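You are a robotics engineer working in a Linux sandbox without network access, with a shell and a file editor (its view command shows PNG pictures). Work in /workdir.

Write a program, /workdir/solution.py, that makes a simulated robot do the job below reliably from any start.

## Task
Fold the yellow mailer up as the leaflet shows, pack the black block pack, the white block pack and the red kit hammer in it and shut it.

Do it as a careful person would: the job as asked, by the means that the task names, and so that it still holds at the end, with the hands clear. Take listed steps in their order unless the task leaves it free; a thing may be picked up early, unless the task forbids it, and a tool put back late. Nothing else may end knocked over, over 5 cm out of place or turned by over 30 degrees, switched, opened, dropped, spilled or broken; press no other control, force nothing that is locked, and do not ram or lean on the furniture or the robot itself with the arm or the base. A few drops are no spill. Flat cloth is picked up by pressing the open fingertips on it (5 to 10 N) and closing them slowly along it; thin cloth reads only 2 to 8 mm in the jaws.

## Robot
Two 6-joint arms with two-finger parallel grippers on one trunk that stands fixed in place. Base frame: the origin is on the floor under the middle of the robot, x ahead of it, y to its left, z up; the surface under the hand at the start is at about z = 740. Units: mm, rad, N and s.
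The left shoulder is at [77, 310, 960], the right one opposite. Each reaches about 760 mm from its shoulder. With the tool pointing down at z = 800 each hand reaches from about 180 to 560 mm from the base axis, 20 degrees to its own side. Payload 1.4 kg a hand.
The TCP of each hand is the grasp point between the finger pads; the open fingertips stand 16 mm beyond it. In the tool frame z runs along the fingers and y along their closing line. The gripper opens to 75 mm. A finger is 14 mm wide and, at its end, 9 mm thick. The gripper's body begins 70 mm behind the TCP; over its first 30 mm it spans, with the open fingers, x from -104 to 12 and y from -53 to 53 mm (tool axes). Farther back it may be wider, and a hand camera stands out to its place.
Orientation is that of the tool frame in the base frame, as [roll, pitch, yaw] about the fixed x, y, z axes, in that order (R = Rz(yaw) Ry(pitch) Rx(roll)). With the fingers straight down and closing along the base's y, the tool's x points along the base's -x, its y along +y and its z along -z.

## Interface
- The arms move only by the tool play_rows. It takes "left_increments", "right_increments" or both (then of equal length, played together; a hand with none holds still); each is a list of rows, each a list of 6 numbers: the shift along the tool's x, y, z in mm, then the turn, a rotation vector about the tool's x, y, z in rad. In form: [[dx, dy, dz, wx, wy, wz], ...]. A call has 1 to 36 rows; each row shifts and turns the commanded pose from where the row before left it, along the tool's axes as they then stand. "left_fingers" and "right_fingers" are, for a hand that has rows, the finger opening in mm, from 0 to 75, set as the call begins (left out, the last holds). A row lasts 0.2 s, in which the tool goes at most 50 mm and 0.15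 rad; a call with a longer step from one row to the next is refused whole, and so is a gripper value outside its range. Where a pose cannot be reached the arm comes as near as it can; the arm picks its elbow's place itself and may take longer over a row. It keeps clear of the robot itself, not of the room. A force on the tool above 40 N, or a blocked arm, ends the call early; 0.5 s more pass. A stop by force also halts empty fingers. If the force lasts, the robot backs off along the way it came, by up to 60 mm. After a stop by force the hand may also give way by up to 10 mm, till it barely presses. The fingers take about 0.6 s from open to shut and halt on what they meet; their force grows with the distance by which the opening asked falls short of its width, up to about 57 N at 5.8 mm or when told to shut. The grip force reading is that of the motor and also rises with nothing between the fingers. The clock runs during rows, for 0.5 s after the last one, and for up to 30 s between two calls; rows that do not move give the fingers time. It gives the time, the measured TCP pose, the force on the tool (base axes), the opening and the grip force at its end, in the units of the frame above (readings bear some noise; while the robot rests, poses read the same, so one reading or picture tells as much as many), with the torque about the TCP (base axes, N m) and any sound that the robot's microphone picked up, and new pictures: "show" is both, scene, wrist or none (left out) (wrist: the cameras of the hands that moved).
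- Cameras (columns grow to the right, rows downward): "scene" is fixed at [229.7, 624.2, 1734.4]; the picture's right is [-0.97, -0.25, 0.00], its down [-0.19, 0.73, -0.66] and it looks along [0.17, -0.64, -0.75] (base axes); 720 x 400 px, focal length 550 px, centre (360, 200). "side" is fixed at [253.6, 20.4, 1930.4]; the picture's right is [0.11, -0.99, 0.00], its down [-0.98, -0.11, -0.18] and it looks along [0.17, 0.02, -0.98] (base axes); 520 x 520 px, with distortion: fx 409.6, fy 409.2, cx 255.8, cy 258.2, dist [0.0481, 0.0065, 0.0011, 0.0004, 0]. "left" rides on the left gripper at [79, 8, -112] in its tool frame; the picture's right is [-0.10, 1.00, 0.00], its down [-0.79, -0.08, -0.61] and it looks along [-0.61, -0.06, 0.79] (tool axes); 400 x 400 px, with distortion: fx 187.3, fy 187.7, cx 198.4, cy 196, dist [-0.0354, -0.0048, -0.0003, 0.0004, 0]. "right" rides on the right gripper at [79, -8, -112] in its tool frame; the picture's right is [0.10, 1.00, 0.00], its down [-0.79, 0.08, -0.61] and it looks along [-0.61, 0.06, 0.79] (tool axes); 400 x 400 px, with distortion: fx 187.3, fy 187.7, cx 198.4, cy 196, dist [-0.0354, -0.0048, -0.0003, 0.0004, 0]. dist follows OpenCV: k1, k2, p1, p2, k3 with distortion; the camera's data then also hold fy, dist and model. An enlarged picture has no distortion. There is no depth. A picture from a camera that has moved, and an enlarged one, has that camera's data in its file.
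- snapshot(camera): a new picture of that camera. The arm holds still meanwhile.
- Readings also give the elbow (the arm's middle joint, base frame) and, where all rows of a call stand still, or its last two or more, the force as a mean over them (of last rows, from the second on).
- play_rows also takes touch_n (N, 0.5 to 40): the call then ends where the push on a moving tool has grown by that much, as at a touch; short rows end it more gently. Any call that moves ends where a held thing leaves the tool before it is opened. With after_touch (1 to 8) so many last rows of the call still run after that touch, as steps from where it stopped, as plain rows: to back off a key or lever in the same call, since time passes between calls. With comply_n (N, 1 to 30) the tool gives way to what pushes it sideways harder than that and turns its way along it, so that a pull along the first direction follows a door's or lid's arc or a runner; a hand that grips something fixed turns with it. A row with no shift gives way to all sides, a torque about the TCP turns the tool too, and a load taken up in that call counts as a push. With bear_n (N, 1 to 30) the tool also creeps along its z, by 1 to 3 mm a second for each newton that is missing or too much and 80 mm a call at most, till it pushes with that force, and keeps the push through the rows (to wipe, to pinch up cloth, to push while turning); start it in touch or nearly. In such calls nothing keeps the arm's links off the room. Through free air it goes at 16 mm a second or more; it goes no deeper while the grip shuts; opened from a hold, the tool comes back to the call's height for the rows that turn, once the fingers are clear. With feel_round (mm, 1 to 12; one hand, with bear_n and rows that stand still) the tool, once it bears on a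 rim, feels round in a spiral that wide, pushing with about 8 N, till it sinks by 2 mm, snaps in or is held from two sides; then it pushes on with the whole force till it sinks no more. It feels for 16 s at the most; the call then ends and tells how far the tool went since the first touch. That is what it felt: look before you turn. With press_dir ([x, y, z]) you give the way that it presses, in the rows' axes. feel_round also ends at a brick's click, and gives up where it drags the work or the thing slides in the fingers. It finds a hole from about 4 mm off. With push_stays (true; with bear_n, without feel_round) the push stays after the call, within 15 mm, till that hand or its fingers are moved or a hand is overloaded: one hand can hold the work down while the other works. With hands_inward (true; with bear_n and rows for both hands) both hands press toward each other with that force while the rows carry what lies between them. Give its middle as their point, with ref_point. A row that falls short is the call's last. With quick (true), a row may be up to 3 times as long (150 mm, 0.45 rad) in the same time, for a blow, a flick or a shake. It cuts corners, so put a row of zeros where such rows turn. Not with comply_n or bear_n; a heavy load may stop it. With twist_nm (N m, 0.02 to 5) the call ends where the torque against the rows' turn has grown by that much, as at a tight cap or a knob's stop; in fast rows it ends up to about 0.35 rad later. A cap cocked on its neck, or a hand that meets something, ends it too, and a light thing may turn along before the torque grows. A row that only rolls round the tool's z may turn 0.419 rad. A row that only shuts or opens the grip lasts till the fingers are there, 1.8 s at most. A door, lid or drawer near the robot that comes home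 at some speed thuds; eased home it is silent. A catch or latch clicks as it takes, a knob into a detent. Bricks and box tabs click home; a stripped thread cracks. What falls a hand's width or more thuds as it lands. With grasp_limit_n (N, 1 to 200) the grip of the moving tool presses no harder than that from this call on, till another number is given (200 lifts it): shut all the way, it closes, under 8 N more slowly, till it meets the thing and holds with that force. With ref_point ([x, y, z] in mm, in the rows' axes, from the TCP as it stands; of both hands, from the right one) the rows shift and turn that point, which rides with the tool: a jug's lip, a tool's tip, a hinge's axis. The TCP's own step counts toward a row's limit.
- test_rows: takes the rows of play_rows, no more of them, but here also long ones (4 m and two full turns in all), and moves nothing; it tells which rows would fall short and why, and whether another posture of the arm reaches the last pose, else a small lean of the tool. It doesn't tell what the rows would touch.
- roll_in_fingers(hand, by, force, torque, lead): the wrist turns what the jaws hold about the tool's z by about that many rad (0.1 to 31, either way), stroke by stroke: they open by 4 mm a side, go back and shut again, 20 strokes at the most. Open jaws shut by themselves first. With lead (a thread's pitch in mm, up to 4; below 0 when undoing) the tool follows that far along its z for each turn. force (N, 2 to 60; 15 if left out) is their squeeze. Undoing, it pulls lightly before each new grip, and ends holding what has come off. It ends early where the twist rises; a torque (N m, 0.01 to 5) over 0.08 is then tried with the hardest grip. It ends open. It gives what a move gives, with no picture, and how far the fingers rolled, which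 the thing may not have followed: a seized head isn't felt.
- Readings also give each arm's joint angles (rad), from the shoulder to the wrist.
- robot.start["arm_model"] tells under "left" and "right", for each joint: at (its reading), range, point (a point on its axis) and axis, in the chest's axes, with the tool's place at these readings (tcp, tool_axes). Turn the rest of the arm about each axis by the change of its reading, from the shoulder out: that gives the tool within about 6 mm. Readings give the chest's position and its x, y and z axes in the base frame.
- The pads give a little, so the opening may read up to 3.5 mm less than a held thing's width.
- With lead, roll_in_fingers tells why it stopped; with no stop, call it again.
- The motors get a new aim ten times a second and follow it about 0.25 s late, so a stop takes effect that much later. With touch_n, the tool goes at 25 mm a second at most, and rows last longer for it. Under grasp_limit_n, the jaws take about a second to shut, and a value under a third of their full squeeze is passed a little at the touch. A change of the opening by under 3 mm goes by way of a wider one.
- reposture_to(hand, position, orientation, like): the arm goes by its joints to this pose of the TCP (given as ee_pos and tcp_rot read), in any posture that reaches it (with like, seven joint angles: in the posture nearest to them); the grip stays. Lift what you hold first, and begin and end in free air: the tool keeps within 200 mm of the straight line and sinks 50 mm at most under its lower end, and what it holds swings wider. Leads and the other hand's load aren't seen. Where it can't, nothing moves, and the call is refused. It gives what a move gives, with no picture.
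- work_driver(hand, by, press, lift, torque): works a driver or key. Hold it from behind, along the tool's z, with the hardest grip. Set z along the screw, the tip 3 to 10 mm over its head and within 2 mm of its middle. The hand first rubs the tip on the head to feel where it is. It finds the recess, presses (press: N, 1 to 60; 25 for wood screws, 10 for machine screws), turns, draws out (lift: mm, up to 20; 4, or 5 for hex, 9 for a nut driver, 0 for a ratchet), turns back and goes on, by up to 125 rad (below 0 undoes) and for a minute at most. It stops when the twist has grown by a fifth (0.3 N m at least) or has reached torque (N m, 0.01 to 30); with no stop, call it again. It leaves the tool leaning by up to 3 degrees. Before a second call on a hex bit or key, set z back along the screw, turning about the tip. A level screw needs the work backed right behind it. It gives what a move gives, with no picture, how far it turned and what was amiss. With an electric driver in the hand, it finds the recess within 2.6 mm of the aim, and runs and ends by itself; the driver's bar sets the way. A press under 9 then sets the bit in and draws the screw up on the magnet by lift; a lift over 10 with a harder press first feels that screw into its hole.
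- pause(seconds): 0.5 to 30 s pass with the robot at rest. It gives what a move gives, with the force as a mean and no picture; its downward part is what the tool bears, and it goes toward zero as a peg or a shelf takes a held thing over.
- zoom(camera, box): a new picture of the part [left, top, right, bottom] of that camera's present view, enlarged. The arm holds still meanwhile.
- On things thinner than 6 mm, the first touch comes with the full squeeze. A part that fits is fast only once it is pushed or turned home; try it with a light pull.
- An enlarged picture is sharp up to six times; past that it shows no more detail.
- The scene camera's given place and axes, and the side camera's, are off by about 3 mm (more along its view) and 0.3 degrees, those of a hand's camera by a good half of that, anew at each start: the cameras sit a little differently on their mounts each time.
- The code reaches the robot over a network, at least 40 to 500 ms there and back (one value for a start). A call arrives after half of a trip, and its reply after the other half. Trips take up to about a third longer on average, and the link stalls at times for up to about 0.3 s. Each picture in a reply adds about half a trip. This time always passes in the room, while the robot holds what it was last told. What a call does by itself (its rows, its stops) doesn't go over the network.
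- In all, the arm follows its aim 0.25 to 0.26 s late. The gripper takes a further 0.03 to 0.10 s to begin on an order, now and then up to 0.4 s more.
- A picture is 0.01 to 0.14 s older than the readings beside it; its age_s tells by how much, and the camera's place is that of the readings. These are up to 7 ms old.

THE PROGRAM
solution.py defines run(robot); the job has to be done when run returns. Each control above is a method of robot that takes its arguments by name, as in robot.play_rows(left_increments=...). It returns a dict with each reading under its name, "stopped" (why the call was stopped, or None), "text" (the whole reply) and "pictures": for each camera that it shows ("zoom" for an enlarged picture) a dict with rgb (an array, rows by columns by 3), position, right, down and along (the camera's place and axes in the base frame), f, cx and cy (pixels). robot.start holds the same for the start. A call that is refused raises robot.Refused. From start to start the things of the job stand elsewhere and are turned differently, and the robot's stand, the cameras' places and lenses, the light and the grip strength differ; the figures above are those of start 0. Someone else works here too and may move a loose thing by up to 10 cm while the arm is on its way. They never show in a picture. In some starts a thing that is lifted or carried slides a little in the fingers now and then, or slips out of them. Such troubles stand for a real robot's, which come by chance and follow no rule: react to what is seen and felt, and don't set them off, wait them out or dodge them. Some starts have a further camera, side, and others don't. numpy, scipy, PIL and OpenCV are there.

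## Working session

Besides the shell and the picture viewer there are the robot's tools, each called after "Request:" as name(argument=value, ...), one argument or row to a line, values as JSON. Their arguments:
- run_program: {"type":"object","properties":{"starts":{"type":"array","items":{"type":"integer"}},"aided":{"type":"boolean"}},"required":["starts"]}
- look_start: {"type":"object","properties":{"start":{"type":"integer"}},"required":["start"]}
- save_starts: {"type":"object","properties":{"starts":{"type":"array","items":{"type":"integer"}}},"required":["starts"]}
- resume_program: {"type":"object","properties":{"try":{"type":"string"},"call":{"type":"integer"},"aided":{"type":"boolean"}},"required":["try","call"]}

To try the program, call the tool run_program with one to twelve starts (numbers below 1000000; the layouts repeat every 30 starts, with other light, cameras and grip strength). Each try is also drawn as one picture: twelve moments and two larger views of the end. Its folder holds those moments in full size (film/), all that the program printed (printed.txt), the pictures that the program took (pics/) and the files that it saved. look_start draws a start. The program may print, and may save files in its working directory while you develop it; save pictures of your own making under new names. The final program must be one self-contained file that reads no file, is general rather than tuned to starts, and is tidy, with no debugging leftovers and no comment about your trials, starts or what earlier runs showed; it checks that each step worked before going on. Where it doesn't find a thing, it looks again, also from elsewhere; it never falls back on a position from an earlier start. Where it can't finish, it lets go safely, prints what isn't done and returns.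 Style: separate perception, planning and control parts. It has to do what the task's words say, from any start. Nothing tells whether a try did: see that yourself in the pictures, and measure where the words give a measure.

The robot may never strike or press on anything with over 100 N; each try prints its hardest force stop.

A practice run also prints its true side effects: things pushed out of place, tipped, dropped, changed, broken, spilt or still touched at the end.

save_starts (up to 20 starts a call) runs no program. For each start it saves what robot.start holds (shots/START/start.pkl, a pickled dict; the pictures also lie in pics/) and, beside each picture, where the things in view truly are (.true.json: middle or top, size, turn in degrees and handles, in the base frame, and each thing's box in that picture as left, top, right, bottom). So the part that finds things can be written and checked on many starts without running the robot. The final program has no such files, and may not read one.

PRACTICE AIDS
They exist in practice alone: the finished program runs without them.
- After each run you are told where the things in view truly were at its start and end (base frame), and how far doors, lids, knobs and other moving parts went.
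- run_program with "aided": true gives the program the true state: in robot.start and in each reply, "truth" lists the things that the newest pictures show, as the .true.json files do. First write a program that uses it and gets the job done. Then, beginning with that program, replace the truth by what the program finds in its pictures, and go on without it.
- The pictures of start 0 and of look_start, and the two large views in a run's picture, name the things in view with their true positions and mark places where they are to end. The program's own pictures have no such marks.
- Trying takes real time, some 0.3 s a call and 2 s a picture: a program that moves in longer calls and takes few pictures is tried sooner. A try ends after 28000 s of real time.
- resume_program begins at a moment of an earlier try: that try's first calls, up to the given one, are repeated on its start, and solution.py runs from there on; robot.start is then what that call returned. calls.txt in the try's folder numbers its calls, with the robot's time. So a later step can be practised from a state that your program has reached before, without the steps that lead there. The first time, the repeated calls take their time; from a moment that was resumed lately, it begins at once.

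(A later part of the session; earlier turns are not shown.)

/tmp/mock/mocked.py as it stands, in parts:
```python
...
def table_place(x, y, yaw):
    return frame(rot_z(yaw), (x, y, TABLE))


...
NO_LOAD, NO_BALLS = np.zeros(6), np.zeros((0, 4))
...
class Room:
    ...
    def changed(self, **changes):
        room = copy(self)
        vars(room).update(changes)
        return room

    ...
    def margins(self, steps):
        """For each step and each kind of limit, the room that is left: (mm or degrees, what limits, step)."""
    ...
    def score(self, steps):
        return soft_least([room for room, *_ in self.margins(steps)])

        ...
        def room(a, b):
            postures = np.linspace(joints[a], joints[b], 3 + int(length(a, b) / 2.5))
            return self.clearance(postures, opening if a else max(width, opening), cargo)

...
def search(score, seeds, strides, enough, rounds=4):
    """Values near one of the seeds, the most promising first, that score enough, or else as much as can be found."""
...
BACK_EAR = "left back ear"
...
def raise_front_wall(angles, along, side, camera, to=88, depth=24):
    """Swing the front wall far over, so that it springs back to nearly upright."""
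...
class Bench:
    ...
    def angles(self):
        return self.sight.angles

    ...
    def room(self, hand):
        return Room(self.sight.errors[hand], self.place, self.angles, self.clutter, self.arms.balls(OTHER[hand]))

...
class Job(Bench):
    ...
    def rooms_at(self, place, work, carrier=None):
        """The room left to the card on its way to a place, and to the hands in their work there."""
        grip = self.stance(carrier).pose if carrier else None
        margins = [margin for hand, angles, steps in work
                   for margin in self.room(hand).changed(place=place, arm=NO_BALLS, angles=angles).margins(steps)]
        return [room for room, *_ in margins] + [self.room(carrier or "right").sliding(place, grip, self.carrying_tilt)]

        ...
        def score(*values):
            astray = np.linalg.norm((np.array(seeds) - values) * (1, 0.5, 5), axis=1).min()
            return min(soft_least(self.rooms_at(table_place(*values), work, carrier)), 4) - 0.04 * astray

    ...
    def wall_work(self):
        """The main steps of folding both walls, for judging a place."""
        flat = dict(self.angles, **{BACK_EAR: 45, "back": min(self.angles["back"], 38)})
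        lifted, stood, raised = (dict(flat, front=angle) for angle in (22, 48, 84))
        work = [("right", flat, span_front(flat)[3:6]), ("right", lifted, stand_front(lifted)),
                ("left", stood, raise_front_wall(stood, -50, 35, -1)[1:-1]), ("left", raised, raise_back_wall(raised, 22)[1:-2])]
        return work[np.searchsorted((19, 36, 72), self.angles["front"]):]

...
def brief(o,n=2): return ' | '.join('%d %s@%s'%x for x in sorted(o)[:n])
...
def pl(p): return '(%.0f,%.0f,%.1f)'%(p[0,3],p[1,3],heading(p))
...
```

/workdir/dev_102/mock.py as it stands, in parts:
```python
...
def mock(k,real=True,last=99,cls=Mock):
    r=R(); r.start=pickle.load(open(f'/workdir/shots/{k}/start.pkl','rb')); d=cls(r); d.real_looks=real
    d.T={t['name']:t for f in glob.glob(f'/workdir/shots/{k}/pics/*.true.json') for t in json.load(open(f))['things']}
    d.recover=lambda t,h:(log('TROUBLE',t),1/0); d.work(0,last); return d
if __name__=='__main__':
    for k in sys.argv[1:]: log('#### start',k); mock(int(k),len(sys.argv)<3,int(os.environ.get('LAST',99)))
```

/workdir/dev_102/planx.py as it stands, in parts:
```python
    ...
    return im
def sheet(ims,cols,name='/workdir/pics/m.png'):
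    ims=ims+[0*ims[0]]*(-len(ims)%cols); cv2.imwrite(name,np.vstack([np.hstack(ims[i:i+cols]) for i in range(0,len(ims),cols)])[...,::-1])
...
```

View /workdir/shots/29/pics/000_scene.png

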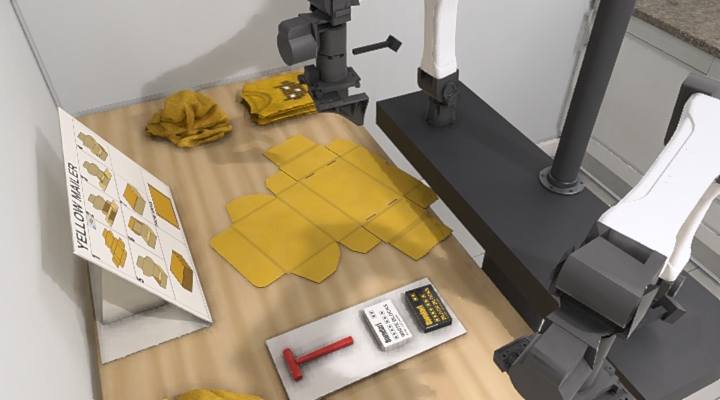

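View /workdir/runs/102_start29/film.png

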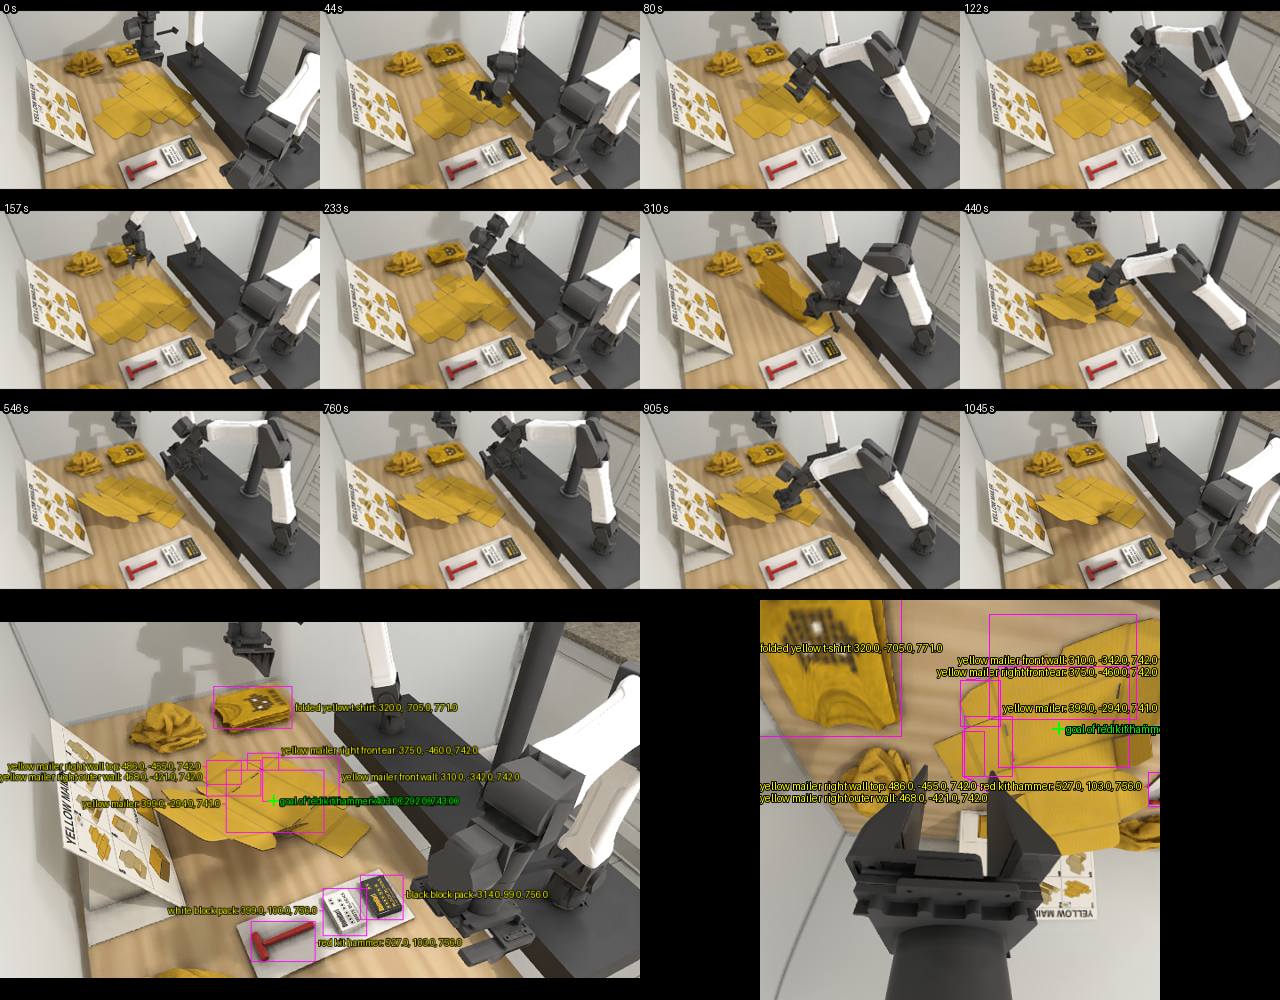

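View /workdir/runs/102_start22/film.png

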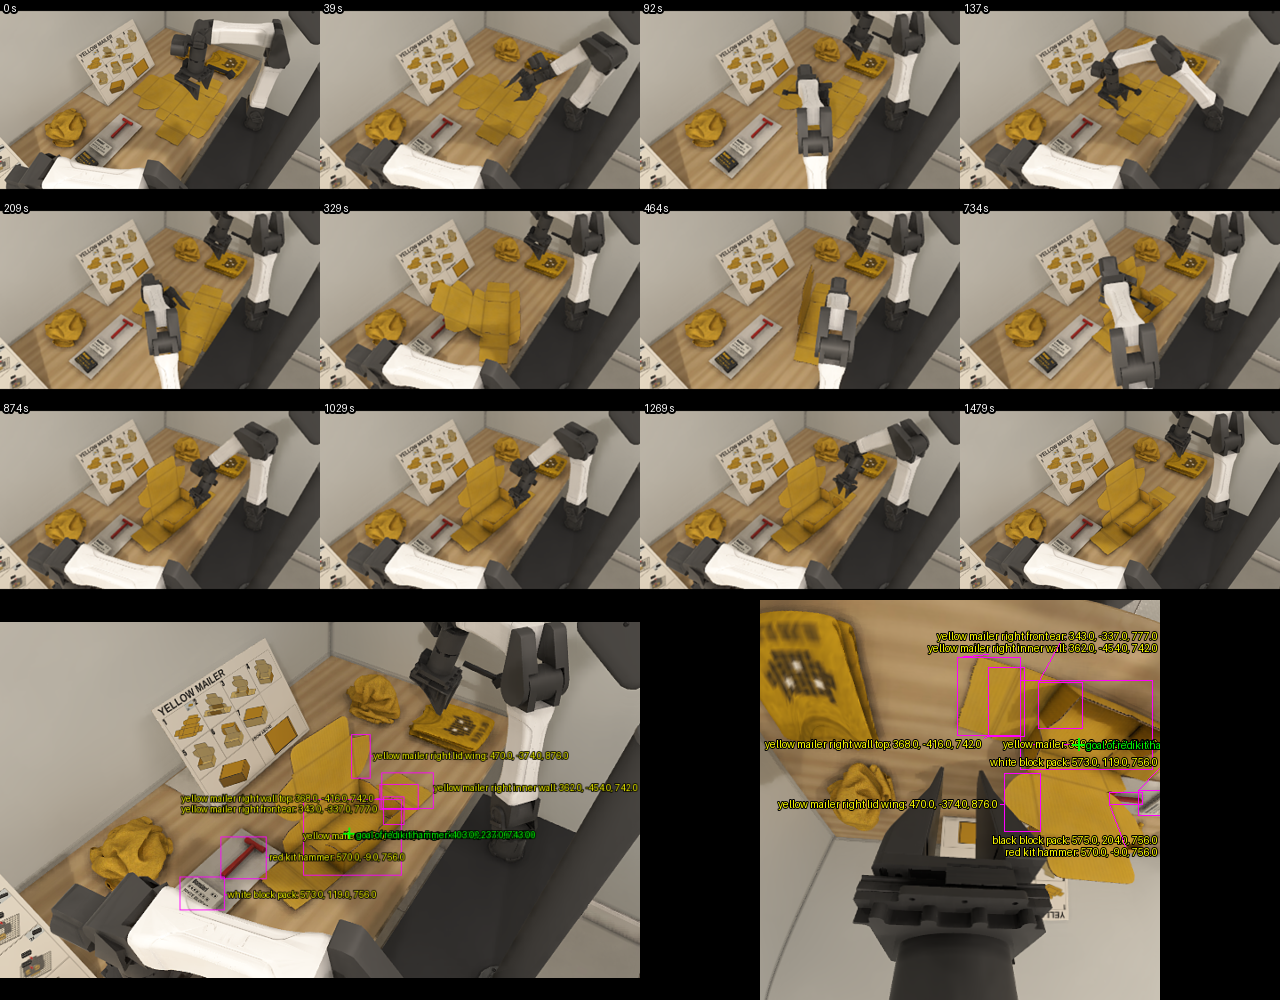

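```bash
cd /workdir; cat runs/102_start29/printed.txt | head -30; sed -n 60,330p runs/102_start29/calls.txt | cut -c1-90 | awk 'NR%1==0' | head -120; cat dev/x_dev.py
```

```text
Done at 134 s: finding the mailer.
Trouble: the left fingers do not hold what they should
Trouble: the left fingers do not hold what they should
Trouble: the left fingers do not hold what they should
Trouble: the left fingers do not hold what they should
Trouble: the left fingers do not hold what they should
Trouble: the left fingers do not hold what they should
Stopped: all tries fell short. Not done: bringing the blank into reach, folding up the front wall, folding up the back wall, folding the right ears in, folding the left ears in, rolling the left wall into its slots, rolling the right wall into its slots, packing the black block pack, packing the white block pack, packing the red kit hammer, folding the lid's wings and tuck, shutting the lid.
60 122.1 s play_rows
61 122.4 s snapshot
62 127.1 s play_rows
63 127.4 s snapshot
64 133.5 s play_rows
65 140.9 s play_rows
66 143.0 s play_rows
67 145.7 s play_rows
68 148.6 s play_rows
69 151.7 s play_rows
70 156.8 s play_rows
71 157.2 s snapshot
72 163.1 s play_rows
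73 163.5 s snapshot
74 166.9 s play_rows
75 169.0 s play_rows
76 171.1 s play_rows
77 172.6 s play_rows
78 174.1 s play_rows
79 175.2 s play_rows
80 177.6 s play_rows
81 179.9 s play_rows
82 183.3 s play_rows
83 185.6 s play_rows
84 187.1 s play_rows
85 192.4 s play_rows
86 192.8 s snapshot
87 197.6 s play_rows
88 197.9 s snapshot
89 202.6 s play_rows
90 204.7 s play_rows
91 206.8 s play_rows
92 208.2 s play_rows
93 209.7 s play_rows
94 210.8 s play_rows
95 213.3 s play_rows
96 215.6 s play_rows
97 218.9 s play_rows
98 221.2 s play_rows
99 222.8 s play_rows
100 228.2 s play_rows
101 228.5 s snapshot
102 233.2 s play_rows
103 233.6 s snapshot
104 237.9 s play_rows
105 239.4 s play_rows
106 241.4 s play_rows
107 244.3 s play_rows
108 246.9 s play_rows
109 249.0 s play_rows
110 253.1 s play_rows
111 274.0 s play_rows
112 275.3 s play_rows
113 277.0 s play_rows
114 281.1 s play_rows
115 287.4 s play_rows
116 287.7 s snapshot
117 290.6 s play_rows
118 290.9 s snapshot
119 296.7 s play_rows
120 298.1 s play_rows
121 300.0 s play_rows
122 303.1 s play_rows
123 305.2 s play_rows
124 309.6 s play_rows
125 312.3 s play_rows
126 323.4 s play_rows
127 324.7 s play_rows
128 326.4 s play_rows
129 330.0 s play_rows
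130 330.4 s snapshot
131 332.4 s play_rows
132 332.8 s snapshot
133 337.4 s play_rows
134 338.9 s play_rows
135 340.7 s play_rows
136 343.8 s play_rows
137 345.9 s play_rows
138 355.9 s play_rows
139 357.6 s play_rows
140 359.3 s play_rows
141 363.4 s play_rows
142 363.7 s snapshot
143 365.6 s play_rows
144 366.0 s snapshot
145 369.8 s play_rows
146 371.3 s play_rows
147 373.1 s play_rows
148 376.2 s play_rows
149 378.3 s play_rows
150 388.0 s play_rows
151 389.5 s play_rows
152 391.2 s play_rows
153 395.2 s play_rows
154 395.6 s snapshot
155 397.5 s play_rows
156 397.9 s snapshot
157 404.1 s play_rows
158 405.5 s play_rows
159 407.4 s play_rows
160 410.5 s play_rows
161 412.5 s play_rows
162 414.0 s play_rows
163 416.3 s play_rows
164 421.1 s play_rows
165 426.2 s play_rows
166 426.6 s snapshot
167 428.5 s play_rows
168 428.8 s snapshot
169 431.4 s play_rows
170 431.7 s snapshot
171 439.4 s play_rows
172 440.9 s play_rows
173 442.7 s play_rows
174 446.0 s play_rows
175 448.1 s play_rows
176 449.6 s play_rows
177 451.9 s play_rows
178 456.8 s play_rows
179 462.0 s play_rows


# ---------------------------------------------------------------- dev harness
import pickle,sys,os,time,traceback
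np.set_printoptions(precision=1,suppress=True,linewidth=200)
LIMIT=2600
LOG=open('log.txt','w')
def log(*a): print(*a,file=LOG,flush=True)
def brief(o,n=2): return ' | '.join('%d %s@%s'%x for x in sorted(o)[:n])
def short(n): return ''.join(w[0] for w in n.split()) if ' ' in n else n[0].upper()
def pl(p): return '(%.0f,%.0f,%.1f)'%(p[0,3],p[1,3],heading(p))
class DevArms(Arms):
    n=0
    def call(s,control,**k):
        s.n+=1; r=super().call(control,**k)
        if 'time' in r:
            for l in r['text'].split('\n'):
                if not l.startswith(('stops so far','time:','left_','right_','chest ','left joints allow','right joints allow')): log('   TEXT',s.n,l[:170])
        if control=='reposture_to': log('   REALIGN',s.n,k['hand'])
        for t in r.get('truth',()):
            if 'centre' in t and 'mailer' not in t['name']:
                old=vars(s).setdefault('where',{}).setdefault(t['name'],t['centre'])
                if np.linalg.norm(np.subtract(old,t['centre']))>8 and list(x['name'] for x in r['truth']).count(t['name'])==1 and (t['name'] not in ITEMS or s.width('left')>70): log('   MOVED',s.n,t['name'],old,t['centre']); s.where[t['name']]=t['centre']
        if r.get('time',0)>LIMIT: 1/0
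        if 'truth' in r: s.truth={t['name']:t for t in r['truth']}; s.seen.update(s.truth)
        return r
    def view(s,camera,picture):
        v=super().view(camera,picture)
        v.raw=(picture,np.vstack([arm_balls(h,s.joints(h),s.width(h)) if h==camera else s.balls(h) for h in HANDS]),v.hand,v.joints,read_tip(s.reply,camera) if v.hand else np.eye(4))
        return v
def _find(s,view,ground,middle,reach,f=Item.find):
    pose,fit=f(s,view,ground,middle,reach); n=[k for k,v in ITEMS.items() if v is s][0]; t=DevArms.me.seen.get(n); e=''
    if t: e='true (%.0f,%.0f,%.0f,%.0f)'%(*t['centre'],t['yaw'])
    log('  find',n[:5],pl(pose),'z%.0f fit %.2f'%(ground,fit),e); pickle.dump((view.raw,view.camera,n,ground,middle,reach,t),open(f'find{DevArms.me.n}{n[0]}.pkl','wb')); return pose,fit
Item.find=_find
BaseArms=Arms; Arms=DevArms
def true_state(T):
    out={}
    for n in CREASES:
        for k,t in T.items():
            if 'now' in t and k.endswith('mailer '+{'front':'front wall','back':'back wall','tuck':'tuck flap'}.get(n,n.replace('outer','outer wall').replace('top','wall top').replace('inner','inner wall').replace('wing','lid wing'))): out[n]=t['now']
    m=T.get('yellow mailer'); M=table_place(*m['centre'][:2],m['yaw']+90) if m else None
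    if 'lid' not in out and M is not None and 'back' in out:
        for k,t in T.items():
            if 'lid wing' in k:
                a=M[:3,:3].T@t['axis']; g=np.degrees(np.arctan2(a[2],a[0]))-out['back']; out['lid']=(g+60)%180-60
    return M,out
def plain(S): return {k:v for k,v in vars(S).items() if k not in('measure','errors')}|{'angles':dict(S.angles),'ev':{h:S.errors[h].values for h in HANDS}}
def unplain(S,d): vars(S).update(d); S.errors.update({h:ArmErrors(h,v) for h,v in d['ev'].items()}); return S
class Dev(Job):
    fix=False; verbose=1
    def __init__(s,robot):
        DevArms.seen={}; super().__init__(robot); DevArms.me=s.arms; s.gauge=None; s.looks=0; s.t0=time.process_time(); s.stage=0
        m=s.sight.measure
    def save(s,name):
        a={k:v for k,v in vars(s.arms).items() if k not in('robot','errors')}; a['reply']=dict(a['reply'],pictures={})
        pickle.dump(({k:v for k,v in vars(s).items() if k not in('arms','first_views','survey_views','sight','clutter') and not callable(v)},plain(s.sight),s.clutter and vars(s.clutter),a),open(f's{s.arms.n}.pkl','wb'))
    def load(s,path):
        j,si,c,a=pickle.load(open('/workdir/runs/'+path+'.pkl','rb')); vars(s).update(j); unplain(s.sight,si)
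        s.clutter=Clutter.__new__(Clutter); vars(s.clutter).update(c); vars(s.arms).update(a); s.t0=time.process_time()
    def plan(s,room,make,seeds,strides,enough=8):
        t=time.process_time(); v,b=search(lambda *v:room.score(make(*v)),seeds,strides,enough); m=room.margins(make(*v))
        if min(m)[0]<4 or s.verbose>1: log('  plan',room.hand[0],np.round(v),brief(m),'%.1fs'%(time.process_time()-t))
        return super().plan(room,make,[v],np.multiply(strides,0),enough)
    def best_place(s,seeds,work,carrier=None,strides=(16,16,4)):
        t=time.process_time(); p=super().best_place(seeds,work,carrier,strides); r=s.rooms_at(p,work,carrier)
        log('  place',pl(p),'slide %.0f'%r[-1],brief([m for h,a,st in work for m in s.room(h).changed(place=p,arm=NO_BALLS,angles=a).margins(st)]) if min(r[:-1])<4 else '','%.1fs'%(time.process_time()-t)); return p
    def play(s,**steps):
        try: super().play(**steps)
        finally:
            for h,st in steps.items():
                t=inverse(s.place)@s.arms.tip(h); g=inverse(s.place)@s.arms.aim(h); e=t[:3,3]-g[:3,3]
                if s.verbose>1 or np.linalg.norm(e)>12: log('   ',s.arms.n,st.name,h[0],np.round(t[:3,3]).astype(int),'err',np.round(e).astype(int),'%.0fdeg'%gap(t,g)[1],'w',s.arms.width(h),s.changes())
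    def changes(s):
        M,A=true_state(getattr(s.arms,'truth',{})); old=vars(s).setdefault('told',{}); new={n:a for n,a in A.items() if abs(a-old.get(n,0))>(0.7 if s.stage==12 else 2)}; old.update(new)
        txt=' '.join('%s=%.0f'%(short(n),a) for n,a in new.items())
        if M is not None and s.gauge is not None:
            d=inverse(s.place)@s.gauge@M
            if gap(d,old.get('M',np.eye(4)))>(3,0) or gap(d,old.get('M',np.eye(4)))[1]>1.5: txt+=' M%s'%pl(d); old['M']=d
        return txt
    def compare(s):
        M,A=true_state(s.arms.seen); txt=''
        if M is not None:
            if s.gauge is None: s.gauge=s.place@inverse(M); log('  gauge',(s.place-M)[:3,3],'%.1f'%heading(s.gauge))
            M=on_table(s.gauge@M); d=inverse(M)@s.place; txt='d%s'%pl(d)
            if s.fix and (np.linalg.norm(d[:2,3])>22 or abs(heading(d))>5): s.sight.place=M; txt+=' FIXED'
        for n in CREASES:
            a=s.angles[n]; new=abs(a-s.shown.get(n,0))>3 if hasattr(s,'shown') else False; off=n in A and abs(a-A[n])>3
            if new or off: txt+=' %s=%.0f'%(short(n),a)+('[%.0f]'%A[n] if n in A else '')
            if n in A and s.fix and abs(a-A[n])>12 and n.split()[-1] not in('top','inner'): s.sight.angles[n]=A[n]; txt+='!'
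        s.shown=dict(s.angles); return txt,M,A
    def look(s,hand,count=2):
        got=[]; sight=s.sight
        def measure(views,worked):
            pre=plain(sight); t=time.process_time(); ok=Sight.measure(sight,views,worked); got.append((pre,[v.raw for v in views],set(worked),time.process_time()-t)); return ok
        sight.measure=measure; s.arms.seen={}
        try: super().look(hand,count)
        finally:
            del sight.measure; txt,M,A=s.compare()
            if got: pickle.dump((got,M,A),open(f'look{s.arms.n}.pkl','wb')); log(s.arms.n,'t%d'%s.arms.reply['time'],'look',hand[0],pl(s.place),'%.2f'%getattr(sight,'share',0),'x%d'%len(got) if len(got)>1 else '',txt)
            s.save('s')
    def survey(s):
        super().survey(); log(s.arms.n,'survey',pl(s.place),'back',s.clutter.back,s.compare()[0]); log('  items',[(pl(p),[t['centre'][:2] for k,t in s.arms.seen.items() if k==n]) for n,p in s.lying.items()])
    def recover(s,trouble,hand):
        log(s.arms.n,'TROUBLE',trouble); s.zoom(); super().recover(trouble,hand)
    def zoom(s,cams=('scene','side'),p=(0,0,50),size=420):
        for v,cam in zip([v for v in s.first_views if not v.hand],s.fixed_cameras):
            if cam in cams:
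                q=apply(s.place,p); uv=v.pixels(q); r=size/2*v.picture['f']/np.linalg.norm(q-v.camera[:3,3]); H,W=v.card.shape; rx=r*W/H
                with suppress(Exception): s.arms.call('zoom',camera=cam,box=[int(max(0,uv[0]-rx)),int(max(0,uv[1]-r)),int(min(W,uv[0]+rx)),int(min(H,uv[1]+r))])
    def work(s,first=None,last=99):
        for i,(name,stage) in enumerate(s.stages().items()):
            if (s.stage if first is None else first)<=i<=last:
                s.stage=i; s.save('s'); log('==',i,name,'call',s.arms.n,'t%d'%s.arms.reply['time'],'cpu%d'%(time.process_time()-s.t0))
                try: s.carry_out(stage)
                except Exception as e:
                    log('FAILED',repr(e),'' if isinstance(e,(Unfinished,ZeroDivisionError)) else traceback.format_exc()[-700:]); s.zoom(); return
        s.stage=last+1; s.save('s'); log('== end call',s.arms.n,'t%d'%s.arms.reply['time'],'cpu%d'%(time.process_time()-s.t0))
```

```bash
cd /workdir/dev; cat > a29.py <<'E'
import sys
sys.argv=sys.argv[:1]
exec(open('/workdir/dev/mock.py').read().split("if __name__")[0])
d=mock(29,False,0)
d.sight.angles.update({'back':33,BACK_EAR:39})
def show(p):
    out=[]
    for h,a,st in d.wall_work():
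        m=d.room(h).changed(place=p,arm=NO_BALLS,angles=a).margins(st); out.append(brief(m,2))
    print(pl(p),'slide %.0f'%d.rooms_at(p,[],None)[-1],' ;; '.join(out))
for p in [(399,-294,28),(405,-279,27),(395,-279,28),(385,-279,28),(375,-279,28),(385,-260,28),(385,-240,28),(385,-300,28),(385,-279,36),(385,-279,20),(395,-320,28),(395,-300,36)]:
    show(table_place(*p))
im=np.dstack([(l[1]<0)*255 for l in d.clutter.layers]).astype(np.uint8)
cv2.imwrite('/workdir/pics/m.png',cv2.resize(im[::-1,::-1],None,fx=4,fy=4,interpolation=0))
E
OMP_NUM_THREADS=1 python3 a29.py; cat /workdir/runs/102_start29/pics/000_scene.json | head -c 600; ls /workdir/runs/102_start29/pics | head -70 | tr '\n' ' '
```

```text
== 0 finding the mailer call 0 t0 cpu0
start (301,-283,20.0) 165.0 685.0
== end call 2 t3 cpu0
(399,-294,28.0) slide 47 5 the arm's softness@span | 7 table@press ;; -7 reach@over | -6 reach@close ;; 0 reach@swing | 3 reach@close ;; 3 table@swing | 10 left back ear@squeeze
(405,-279,27.0) slide 41 4 the arm's softness@span | 7 table@press ;; 0 reach@close | 0 reach@down ;; 0 reach@swing | 5 front@squeeze ;; -1 clutter@swing | 3 table@swing
(395,-279,28.0) slide 51 4 the arm's softness@span | 7 table@press ;; -5 the robot@over | -1 reach@close ;; 5 front@squeeze | 6 left back ear@swing ;; 0 clutter@swing | 3 table@swing
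(385,-279,28.0) slide 60 4 the arm's softness@span | 7 table@press ;; -15 the robot@over | -1 reach@close ;; 0 the robot@close | 0 the robot@down ;; 0 clutter@swing | 3 table@swing
(375,-279,28.0) slide 69 4 the arm's softness@span | 7 table@press ;; -25 the robot@over | -8 the robot@close ;; -10 the robot@close | -10 the robot@down ;; 0 clutter@swing | 3 table@swing
(385,-260,28.0) slide 60 4 the arm's softness@span | 7 table@press ;; -15 the robot@over | -1 reach@over ;; 0 the robot@close | 0 the robot@down ;; -16 clutter@swing | 3 table@swing
(385,-240,28.0) slide 42 3 the arm's softness@span | 7 table@press ;; -15 the robot@over | -1 reach@over ;; 0 the robot@close | 0 the robot@down ;; -31 clutter@swing | 3 table@swing
(385,-300,28.0) slide 60 5 the arm's softness@span | 7 table@press ;; -15 the robot@over | -10 reach@over ;; 0 the robot@close | 0 the robot@down ;; 3 table@swing | 10 left back ear@squeeze
(385,-279,36.0) slide 69 6 the arm's softness@span | 7 table@press ;; -20 reach@over | -17 reach@close ;; -16 the robot@close | -16 the robot@down ;; 3 table@swing | 4 clutter@swing
(385,-279,20.0) slide 56 3 the arm's softness@span | 7 table@press ;; -14 the robot@over | -3 the robot@close ;; -14 reach@swing | 5 front@squeeze ;; -5 clutter@swing | 3 table@swing
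(395,-320,28.0) slide 51 5 the arm's softness@span | 7 table@press ;; -16 reach@over | -15 reach@close ;; -19 reach@close | -19 reach@down ;; 3 table@swing | 10 left back ear@squeeze
(395,-300,36.0) slide 60 7 the arm's softness@span | 7 table@press ;; -26 reach@over | -23 reach@close ;; -20 reach@close | -20 reach@down ;; 3 table@swing | 10 left back ear@squeeze
{"position": [689.0, 612.3, 1582.2], "right": [-0.9076, 0.4199, 0.0], "down": [0.2799, 0.6051, -0.7454], "along": [-0.313, -0.6765, -0.6667], "f": 549.5, "cx": 360.0, "cy": 200.0, "age_s": 0.072}000_left.json 000_left.png 000_right.json 000_right.png 000_scene.json 000_scene.png 000_side.json 000_side.png 002_right.json 002_right.png 004_right.json 004_right.png 008_left.json 008_left.png 010_left.json 010_left.png 015_right.json 015_right.png 017_right.json 017_right.png 020_right.json 020_right.png 022_right.json 022_right.png 025_right.json 025_right.png 027_right.json 027_right.png 030_right.json 030_right.png 032_right.json 032_right.png 035_right.json 035_right.png 037_right.json 037_right.png 040_right.json 040_right.png 042_right.json 042_right.png 045_right.json 045_right.png 049_left.json 049_left.png 051_left.json 051_left.png 054_left.json 054_left.png 056_left.json 056_left.png 059_left.json 059_left.png 062_left.json 062_left.png 064_left.json 064_left.png 067_left.json 067_left.png 069_left.json 069_left.png 072_left.json 072_left.png 074_left.json 074_left.png 077_left.json 077_left.png 079_left.json 079_left.png 091_right.json 091_right.png 
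```

```bash
cd /workdir/dev; sed -n 330,590p p5_moves.py
```

```text
    shut = shifted(end, (crease_frames(angles)["lid"][0, 3] - 3 - end[0, 3], 0, 0))
    free = shifted(end, (0, s * 45, 0))
    return [Step("over", [Way(backed(beside, 40), angles=angles), Way(backed(beside, 20)), Way(beside), Way(start)], opening),
            Step("push", there, opening, touch=touch),
            Step("squeeze", [Way(shut, angles=dict(angles, **{name: 175}))], 0, 6, grip=200, pace=6, touch=touch, rows=7),
            Step("open", [Way(end, angles=there[-1].angles)], opening, pace=6, touch=touch),
            Step("away", [Way(free, angles=dict(angles, **{name: 95})), Way(backed(free, 30))], opening, touch=touch)]


def tipping(side, degrees=12):
    """The turn that lifts one side's flap off the table."""
    return hinge((0, -SIDES[side] * 108, 0), (SIDES[side], 0, 0), degrees)


def roll_wall(angles, side, height, tilt=24, along=-8, low=50):
    """Push a side flap up and over the ears from below, then straddle it and squeeze its tabs into their slots."""
    s = SIDES[side]
    names = [f"{side} {part}" for part in ("outer", "top", "inner")]
    touch = (*names, f"{side} front ear", f"{side} back ear")

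    def way(outer, top, inner, lean, opening, pushing=1.0):
        state = dict(angles, **dict(zip(names, (outer, top, inner))))
        frames = crease_frames(state)
        panel = frames[names[2]]
        rotation = rot_x(-s * lean) @ rot_y(-np.interp(outer, (15, 70), (0, tilt))) @ DOWN
        reach = np.interp(outer + top + inner, (30, 70, 200, 270), (55, 52, 52, 45))
        point = apply(panel, (reach, -s * along, 0))
        arms = [np.cross(point - frames[n][:3, 3], (s, 0, 0))[1:] for n in names[::2]]
        moments = -np.interp(outer, (0, 80, 90), (50, 170, 290)), -np.interp(top, (0, 14), (0, 140))
        force = np.r_[0, np.linalg.lstsq(np.array(arms), moments, rcond=0.2)[0]]
        pose = fingertip_on(panel, reach, -s * along, rotation, -s * (opening / 2 + 4), 4)
        return Way(pose, wrench(pushing * force, point), state)

    def stretch(name, first, last, count, **options):
        return Step(name, [way(*row) for row in np.linspace(first, last, count + 1)[1:]], last[4], touch=touch, slack=20, **options)

    marks = [(20, 5, 4, low, 0, 1), (54, 7, 7, 23, 0, 1), (71, 7, 7, 23, 75, 1), (90, 12, 12, 23, 75, 1),
             (90, 45, 14, 23, 75, 1), (90, 78, 14, 23, 75, 1), (90, 86, 44, 10, 75, 1),
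             (90, 88, 60, 4, 50, 0.6), (90, 90, 74, 0, 27, 0.3), (90, 90, 90, 0, 8, 0)]
    under = way(*marks[0]).pose
    under = shifted(under, (0, 0, height - under[2, 3]))
    squeeze = stretch("squeeze", marks[-2], marks[-1], 3, grip=200, rows=9)
    squeeze.fingers = 0
    return [Step("over", [Way(shifted(under, (0, s * 48, z)), angles=angles) for z in (76 - height, 0)], 0),
            Step("under", [Way(under)], 0, touch=touch),
            *(stretch("roll", a, b, 1 + (a[4] == b[4]) * int(sum(b[:3]) - sum(a[:3])) // 7) for a, b in zip(marks, marks[1:-1])),
            squeeze, *seat_tabs(squeeze.ways[-1].pose, touch)]


def roll_again(angles, side, tilt, along):
    """Raise the wall of a flap that is curled already with the outer finger, and bring the rest down with the inner one."""
    s = SIDES[side]
    names = [f"{side} {part}" for part in ("outer", "top", "inner")]
    rest, curl = angles[names[0]], np.array([angles[name] for name in names[1:]])

    def way(outer, share, reach, lean, opening, push, press):
        state = dict(angles, **dict(zip(names, (outer, *(curl + share * ((90, 75) - curl))))))
        wall = crease_frames(state)[names[0]]
        rotation = rot_x(-s * (lean + 90 - outer)) @ rot_y(-tilt) @ DOWN
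        pose = fingertip_on(wall, reach, -s * along, rotation, s * (opening / 2 + 4), 4)
        return Way(pose, wrench(push * wall[:3, 2] - press * UP, pose[:3, 3]), state)

    marks = [(rest - 9, 0, 58, 26, 62, 0, 0), (rest, 0, 58, 26, 62, 1, 0), (90, 0, 56, 26, 62, 4, 0),
             (90, 0.45, 34, 15, 58, 4, 3), (90, 0.8, 24, 4, 46, 3, 3), (90, 1, 26, 0, 27, 1.5, 1)]
    latch = latch_wall(angles, side, tilt, along)[2:]
    start = way(*marks[0]).pose
    return [Step("over", [Way(backed(start, d), angles=angles) for d in (60, 25, 0)], 62, touch=latch[0].touch),
            *(Step("roll", [way(*row) for row in np.linspace(a, b, 6)[1:]], b[4], pace=7, touch=latch[0].touch, slack=20)
              for a, b in zip(marks, marks[1:])), *latch]


def seat_tabs(pose, touch):
    """Hold a double wall lightly and let the fingers slide down it, so that they take its tabs into their slots."""
    high, low, load = shifted(pose, 5 * UP), shifted(pose, -8 * UP), wrench((3, 0, -21), pose[:3, 3])
    return [Step("again", [Way(pose), Way(high)], 13, touch=touch, rows=3),
            Step("grip", [Way(high)], 0, 8, grip=12, touch=touch, rows=6, holds=(6, 14)),
            Step("seat", [Way(high, load / 2), Way(low, load)], None, 8, pace=4, touch=touch),
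            Step("ease", [Way(low)], None, 8, touch=touch),
            Step("let go", [Way(pose)], 36, touch=touch, rows=2),
            Step("away", [Way(backed(pose, d)) for d in (40, 80)], 36, pace=15, touch=touch)]


def latch_wall(angles, side, tilt, along):
    """Straddle a rolled wall whose tabs have not gone home, squeeze it and seat them."""
    pose = frame(rot_y(-tilt) @ DOWN, (along, SIDES[side] * 105, 27))
    touch = [f"{side} {part}" for part in ("outer", "top", "inner", "front ear", "back ear")]
    return [Step("over", [Way(backed(pose, d), angles=angles) for d in (85, 60)], 50, touch=touch),
            Step("down", [Way(pose)], 50, pace=7, touch=touch, slack=20),
            Step("squeeze", [Way(pose)], 0, 8, grip=200, touch=touch, rows=7), *seat_tabs(pose, touch)]


def press_on(angles, point, rotation, opening, force, touch=("table", *PANELS)):
    """Set the fingertips down on a point and press."""
    pose = frame(rotation, np.add(point, (0, 0, abs(rotation[2]) @ (7, opening / 2 + 8, 0))))
    return [Step("over", [Way(shifted(pose, z * UP), angles=angles) for z in (60, 12)], opening, touch=touch),
            Step("press", [Way(pose), Way(pose, pressing(force, point))], opening, pace=3, touch=touch)]


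def closing_forces(state, rest):
    """The forces on the tuck and on the lid that bend both from their rest to these angles and leave the box where it is."""
    frames = crease_frames(state)
    push = (crease_moment("tuck", state["tuck"], rest["tuck"]) + 40) / TUCK_REACH
    spring = min(125 + 2.6 * state["lid"], 110 + 5.4 * (state["lid"] - rest["lid"]))
    missing = spring - push * (TUCK_REACH + PANELS["lid"].length * cos(state["tuck"]))
    on_tuck, on_lid = push * frames["tuck"][:3, 2], max(3, missing / LID_REACH) * frames["lid"][:3, 2]
    drag = np.clip((on_tuck + on_lid)[0], 0, 0.3 * np.linalg.norm(on_lid))
    return on_tuck, on_lid + drag * frames["lid"][:3, 0]


def tuck_course(angles, most=119):
    """The lid's and the tuck's angles while the lid is lowered, while the tuck is folded under, and while it goes in."""
    names, lid, tuck = ("lid", "tuck"), angles["lid"], angles["tuck"]
    low = max(42, lid + 3)
    ready, under = (low, min(tuck + 17, 100)), (max(50, low), most)
    return (course(angles, names, [(lid, tuck), (0.8 * lid + 0.2 * low, tuck + 7), (low, min(tuck + 12, 100))], 5),
            course(angles, names, [ready, under], 4), course(angles, names, [under, (68, most)], 3)[1:])


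def push_tuck(angles, first, last, along):
    """Bring the lid down by its tuck, fold the tuck under with the shut fingers and lead it in behind the front wall.

    The lid is brought down by the root of the tuck, where the fingers have the least cause to slide."""
    def way(state, force=(0, 0, 0), reach=TUCK_REACH):
        rotation = between(first, last, (state["tuck"] + state["lid"] - 50) / 120)
        pose = fingertip_on(crease_frames(state)["tuck"], reach, along, rotation)
        return Way(pose, wrench(force, pose[:3, 3]), state)

    def lowering(state):
        force = np.interp(state["lid"] - angles["lid"], (0, 10, 20, 32), (0, 1.6, 2.3, 3.2))
        return -force * rot_y(min(0, 114 - state["lid"] - state["tuck"])) @ UP

    lower, fold, enter = tuck_course(angles)
    start = shifted(way(angles, reach=TUCK_ROOT).pose, -14 * crease_frames(angles)["tuck"][:3, 2])
    end = way(dict(enter[-1], tuck=100)).pose
    return [Step("over", [Way(shifted(start, 35 * UP), angles=angles), Way(start)], 0),
            Step("lower", [way(state, lowering(state), TUCK_ROOT) for state in lower], 0, touch=("tuck",)),
            Step("outward", [way(fold[0], lowering(fold[0]), TUCK_REACH + 3)], 0, pace=4, touch=("tuck",)),
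            Step("fold", [way(state, closing_forces(state, angles)[0]) for state in fold], 0, touch=("tuck",)),
            Step("enter", [way(state, closing_forces(state, angles)[0]) for state in enter], 0, touch=("tuck", "front")),
            Step("away", [Way(backed(shifted(end, (-x, 0, 4)), d), angles=dict(enter[-1], tuck=103))
                          for x, d in ((0, 0), (10, 15), (10, 60))], 0, touch=("tuck",))]


def steady_lid(angles, rotation, along):
    """Hold the box by its lid, and lower the lid, while the other hand works on the tuck."""
    def way(state, force=None):
        pose = fingertip_on(crease_frames(state)["lid"], LID_REACH, along, rotation)
        return Way(pose, wrench(closing_forces(state, angles)[1] if force is None else force, pose[:3, 3]), state)

    _, fold, enter = tuck_course(angles)
    start = way(fold[0], (0, 0, 0))
    normal = crease_frames(fold[0])["lid"][:3, 2]
    return [Step("over", [Way(shifted(start.pose, -d * normal), angles=fold[0]) for d in (50, 10)], 0, touch=("lid",)),
            Step("press", [start, way(fold[0], (-0.7, 0, -2.5))], 0, pace=3, touch=("lid",)),
            Step("fold", [way(state) for state in fold], 0, touch=("lid",)),
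            Step("enter", [way(state) for state in enter], 0, touch=("lid",)),
            Step("stay", [way(enter[-1], (-1.5, 0, -9))] * 3, 0, touch=("lid",)),
            Step("sink", [way(dict(angles, lid=84, tuck=95), (-1, 0, -10.5))], 0, pace=4, touch=("lid",))]


def press_lid(angles, rotation, along, reach=112, force=8):
    """Press the lid shut and keep it down until its crease has set."""
    def way(lid, push):
        state = dict(angles, lid=lid, tuck=np.interp(lid, (62, 90), (106, 90)))
        panel = crease_frames(state)["lid"]
        return Way(fingertip_on(panel, reach, along, rotation), pressing(push, apply(panel, (reach, along, 0))), state)

    start, end = way(angles["lid"] - 8, 0).pose, way(90, 0).pose
    down = Step("shut", [way(lid, 4) for lid in np.linspace(angles["lid"], 90, 8)] + [way(90, force)], 0, pace=6, touch=("lid", "tuck"))
    down.hold = SETTING
    return [Step("over", [Way(shifted(start, 40 * UP), angles=angles), Way(start)], 0), down,
            Step("away", [Way(end), Way(shifted(end, 70 * UP))], 0, pace=6, touch=("lid", "tuck"))]


def right_back_wall(angles, side, rotation, along=60):
    """Nudge the back wall upright by a wing of the lid, so that its ears no longer prop up the side wall's rim."""
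    name = f"{side} wing"
    reach = np.interp(angles[name], (-20, -5), (50, 34))

    def way(back, bend):
        state = dict(angles, back=back, lid=angles.get("lid", 0) + bend, **{name: angles.get(name, 0) + bend})
        return push_way(state, name, reach, -SIDES[side] * along, rotation, {name: 3 * max(bend, 0)})

    sagged = min(angles["back"], 82)
    wing = crease_frames(dict(angles, back=sagged))[name]
    start = shifted(way(sagged, 0).pose, -19 * wing[:3, 2])
    beside = shifted(start, 40 * wing[:3, 0])
    return [Step("over", [Way(backed(beside, 30), angles=dict(angles, back=sagged)), Way(beside), Way(start)], 0),
            Step("nudge", [way(sagged, 0), way(88, 4), way(88, 14), way(88, 0)], 0, pace=6, touch=(name,)),
            Step("away", [Way(way(78, -4).pose), Way(beside), Way(backed(beside, 30))], 0, pace=15, touch=(name,))]


def press_rim(angles, side, tilt, along, force=20):
    """Press a double wall down by its rim, so that its tabs click home."""
    point = (along, SIDES[side] * 101, 75)
    touch = [f"{side} {part}" for part in ("outer", "top", "inner", "front ear", "back ear")]
    steps = press_on(angles, point, rot_y(-tilt) @ DOWN, 0, force, touch)
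    steps[0].ways[0].pose = backed(steps[0].ways[1].pose, 25)
    on = steps[1].ways[0].pose
    return steps + [Step("off", [Way(on), Way(backed(on, 35))], 0, pace=6, touch=touch)]


# ---------------------------------------------------------------- planning: the moves that pack

def grip_on(item, pitch, flip, lean=0):
    """The fingertips' pose in an item's frame when they hold it low down, leaning by `pitch` along it."""
    rotation = rot_x(lean) @ rot_z(180 * flip) @ rot_y(-pitch) @ DOWN
    lowest = abs(rotation[2]) @ (7, item.width / 2 + 8, 0)
    return frame(rotation, (item.grip_at + 6 * rotation[0, 2], 0, lowest + 1))


def item_balls(item, pose):
    """Spheres along an item's outline."""
    return moved_balls(pose, np.c_[item.outline + (0, 0, 11), np.full(len(item.outline), 2)])


def pick_up(item, pose, pitch, flip, lean):
    """Lift an item; the fingertips are set down lightly on what it lies on."""
    grip, opening = pose @ grip_on(item, pitch, flip, lean), min(75, item.width + 24)
    touch, holds = ("table", "floor", "clutter"), (item.width - 6, item.width + 5)
    low = Way(grip, pressing(2, grip[:3, 3]))
    return [Step("over", [Way(shifted(grip, 60 * UP))], opening, touch=touch),
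            Step("down", [Way(shifted(grip, 25 * UP)), Way(grip), low], opening, pace=6, touch=touch, slack=13),
            Step("close", [low], 0, item.width, grip=35, touch=touch, rows=7, holds=holds),
            Step("lift", [Way(shifted(grip, z * UP)) for z in (0, 15, 60)], None, item.width, touch=touch, holds=holds)]


def put_down(item, grip):
    """Lower an item into the box until the fingertips are at `grip`, and let it go."""
    opening, touch, holds = max(26, item.width + 8), ("table", "floor"), (item.width - 6, item.width + 5)
    high = shifted(grip, (102 - grip[2, 3]) * UP)
    return [Step("over", [Way(high)], None, item.width, touch=touch, holds=holds),
            Step("down", [Way(blend(grip, high, share)) for share in (0.7, 0.4, 0.15)] + [Way(grip, pressing(1, grip[:3, 3]))],
                 None, item.width, pace=7, touch=touch, slack=25),
            Step("open", [Way(grip)], opening, touch=touch, rows=3),
            Step("away", [Way(blend(grip, high, share)) for share in (0.3, 1)], opening, touch=touch)]


def pull(side, distance, opening, toward, tilt, roll):
    """Hook the fingers behind an item and pull it; `side` is a frame at the foot of its side, and its x points the way."""
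    start = side @ frame(leaning(toward, tilt, roll), (-15 - 14 * np.tan(np.radians(tilt)) * max(cos(toward), 0), 0, 4 + 7 * sin(tilt)))
    end, touch = shifted(start, (distance + 8) * side[:3, 0]), ("table", "clutter")
    clear = shifted(end, -10 * side[:3, 0])
    return [Step("over", [Way(shifted(start, 50 * UP))], opening, touch=touch),
            Step("down", [Way(start)], opening, pace=6, touch=touch),
            Step("pull", [Way(blend(start, end, share)) for share in (0.3, 0.6, 1)], opening, pace=6, touch=touch),
            Step("away", [Way(clear), Way(shifted(clear, 50 * UP))], opening, touch=touch)]


def pull_across(item, pose, goal, tilt, roll):
    """Pull an item that lies too far off across its length, toward a point."""
    way_round = np.sign(pose[:3, 1] @ (goal - pose[:3, 3]))
    return pull(pose @ frame(rot_z(90 * way_round), (item.grip_at, -way_round * item.width / 2, 0)), 40, 40, 0, tilt, roll)


def pull_along(item, pose, goal, tilt, roll):
    """Pull an item out from beside its neighbour along its length, toward a point."""
    way_round = np.sign(pose[:3, 0] @ (goal - pose[:3, 3]))
    side = pose @ frame(rot_z(90 - 90 * way_round), (-way_round * item.outline[:, 0].max(), 0, 0))
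    x, y, _ = apply(inverse(side), goal)
    return pull(side, 60, 0, np.degrees(np.arctan2(y, x)), tilt, roll)
```

```bash
cd /workdir/dev; cat > a29.py <<'E'
import sys
sys.argv=sys.argv[:1]
exec(open('/workdir/dev/mock.py').read().split("if __name__")[0])
d=mock(29,False,0)
d.sight.angles.update({'back':33,BACK_EAR:39})
flat=dict(d.angles,**{BACK_EAR:45}); lifted,stood,raised=(dict(flat,front=a) for a in (22,48,84))
W=[('right',flat,partial(span_front,flat),[(40,6)],(5,2),8),('right',lifted,partial(stand_front,lifted),[(45,15)],(5,6),8),('left',stood,lambda a,s:raise_front_wall(stood,a,s,-1),[(-50,35)],(6,5),6),('left',raised,partial(raise_back_wall,raised),[(22,)],(2,),-2)]
def show(p):
    out=[]
    for h,a,mk,se,st,en in W:
        r=d.room(h).changed(place=p,arm=NO_BALLS,angles=a); v,b=search(lambda *v:r.score(mk(*v)),se,st,en); out.append(str(np.round(v))+brief(r.margins(mk(*v)),2))
    print(pl(p),' ;; '.join(out))
for p in [(399,-294,28),(395,-296,28),(390,-300,28),(395,-305,31),(405,-279,27),(405,-265,27),(412,-300,28)]:
    show(table_place(*p))
im=np.dstack([(l[1]<0)*255 for l in d.clutter.layers]).astype(np.uint8)
cv2.imwrite('/workdir/pics/m.png',cv2.resize(im[::-1,::-1],None,fx=4,fy=4,interpolation=0))
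E
OMP_NUM_THREADS=1 python3 a29.py; cd ../runs; for r in 101_* 100_* 99_*; do echo $r $(awk '/^== 1 /{f=1} /^== 4 /{f=0} f&&/^==/{printf "|"} f&&/ carry /{printf "%s",$3} f&&/TROUBLE/{printf "T"}' $r/log.txt); done
```

```text
== 0 finding the mailer call 0 t0 cpu0
start (301,-283,20.0) 165.0 685.0
== end call 2 t3 cpu0
(399,-294,28.0) [60. 14.]7 front@slide | 7 the arm's softness@span ;; [31. 22.]-2 reach@over | 0 reach@close ;; [-42.  39.]2 the robot@over | 5 front@squeeze ;; [22]3 table@swing | 3 table@swing
(395,-296,28.0) [60. 14.]7 front@slide | 7 table@touch ;; [38. 24.]-3 reach@over | -1 reach@close ;; [-34.  40.]0 the robot@over | 5 front@squeeze ;; [22]3 table@swing | 3 table@swing
(390,-300,28.0) [60. 14.]7 front@slide | 7 table@touch ;; [41. 24.]-4 reach@over | -4 the robot@over ;; [-36.  39.]-4 the robot@over | 2 reach@close ;; [22]3 table@swing | 3 table@swing
(395,-305,31.0) [60. 14.]7 front@slide | 7 table@touch ;; [32. 27.]-6 reach@close | -6 reach@down ;; [-40.  40.]-8 the robot@over | -2 reach@close ;; [22]3 table@swing | 3 table@swing
(405,-279,27.0) [60. 14.]6 the arm's softness@span | 7 front@slide ;; [27. 16.]0 reach@over | 2 reach@close ;; [-50.  38.]5 front@squeeze | 7 the robot@over ;; [28.]0 clutter@swing | 5 left wing@swing
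(405,-265,27.0) [60. 14.]6 the arm's softness@span | 7 front@slide ;; [34. 15.]2 reach@over | 4 reach@close ;; [-49.  38.]5 front@squeeze | 7 left back ear@swing ;; [30.]0 clutter@swing | 1 clutter@swing
(412,-300,28.0) [60. 14.]7 front@slide | 7 table@touch ;; [25. 25.]-1 reach@over | 1 reach@close ;; [-54.  39.]4 left back ear@swing | 5 front@squeeze ;; [22]3 table@swing | 3 table@swing
101_start125 |rlll||
101_start130 |r|l|
101_start133 |r||
101_start138 |r||
100_start120 |r||
100_start122 |r||
100_start125 |rll|TTlTTTlTT
100_start128 |rl||
100_start129 |r||
100_start130 |rl||
100_start132 |r||
100_start133 |r||
100_start134 |r||
100_start135 |r||
100_start136 |r||
100_start138 |r||
99_*awk: fatal: cannot open file `99_*/log.txt' for reading: No such file or directory
```

```bash
cd /workdir/runs/102_start29; python3 - <<'E'
import cv2,glob,numpy as np
fs=sorted(glob.glob('pics/*_left.png'))
fs=[f for f in fs if int(f[5:8])>135][:20]
ims=[cv2.putText(cv2.resize(cv2.imread(f),(320,320)),f[5:8],(5,20),0,.7,(0,0,255),2) for f in fs]
cv2.imwrite('/workdir/pics/m2.png',np.vstack([np.hstack(ims[i:i+5]) for i in range(0,20,5)]))
E
```

```text
(no output)
```

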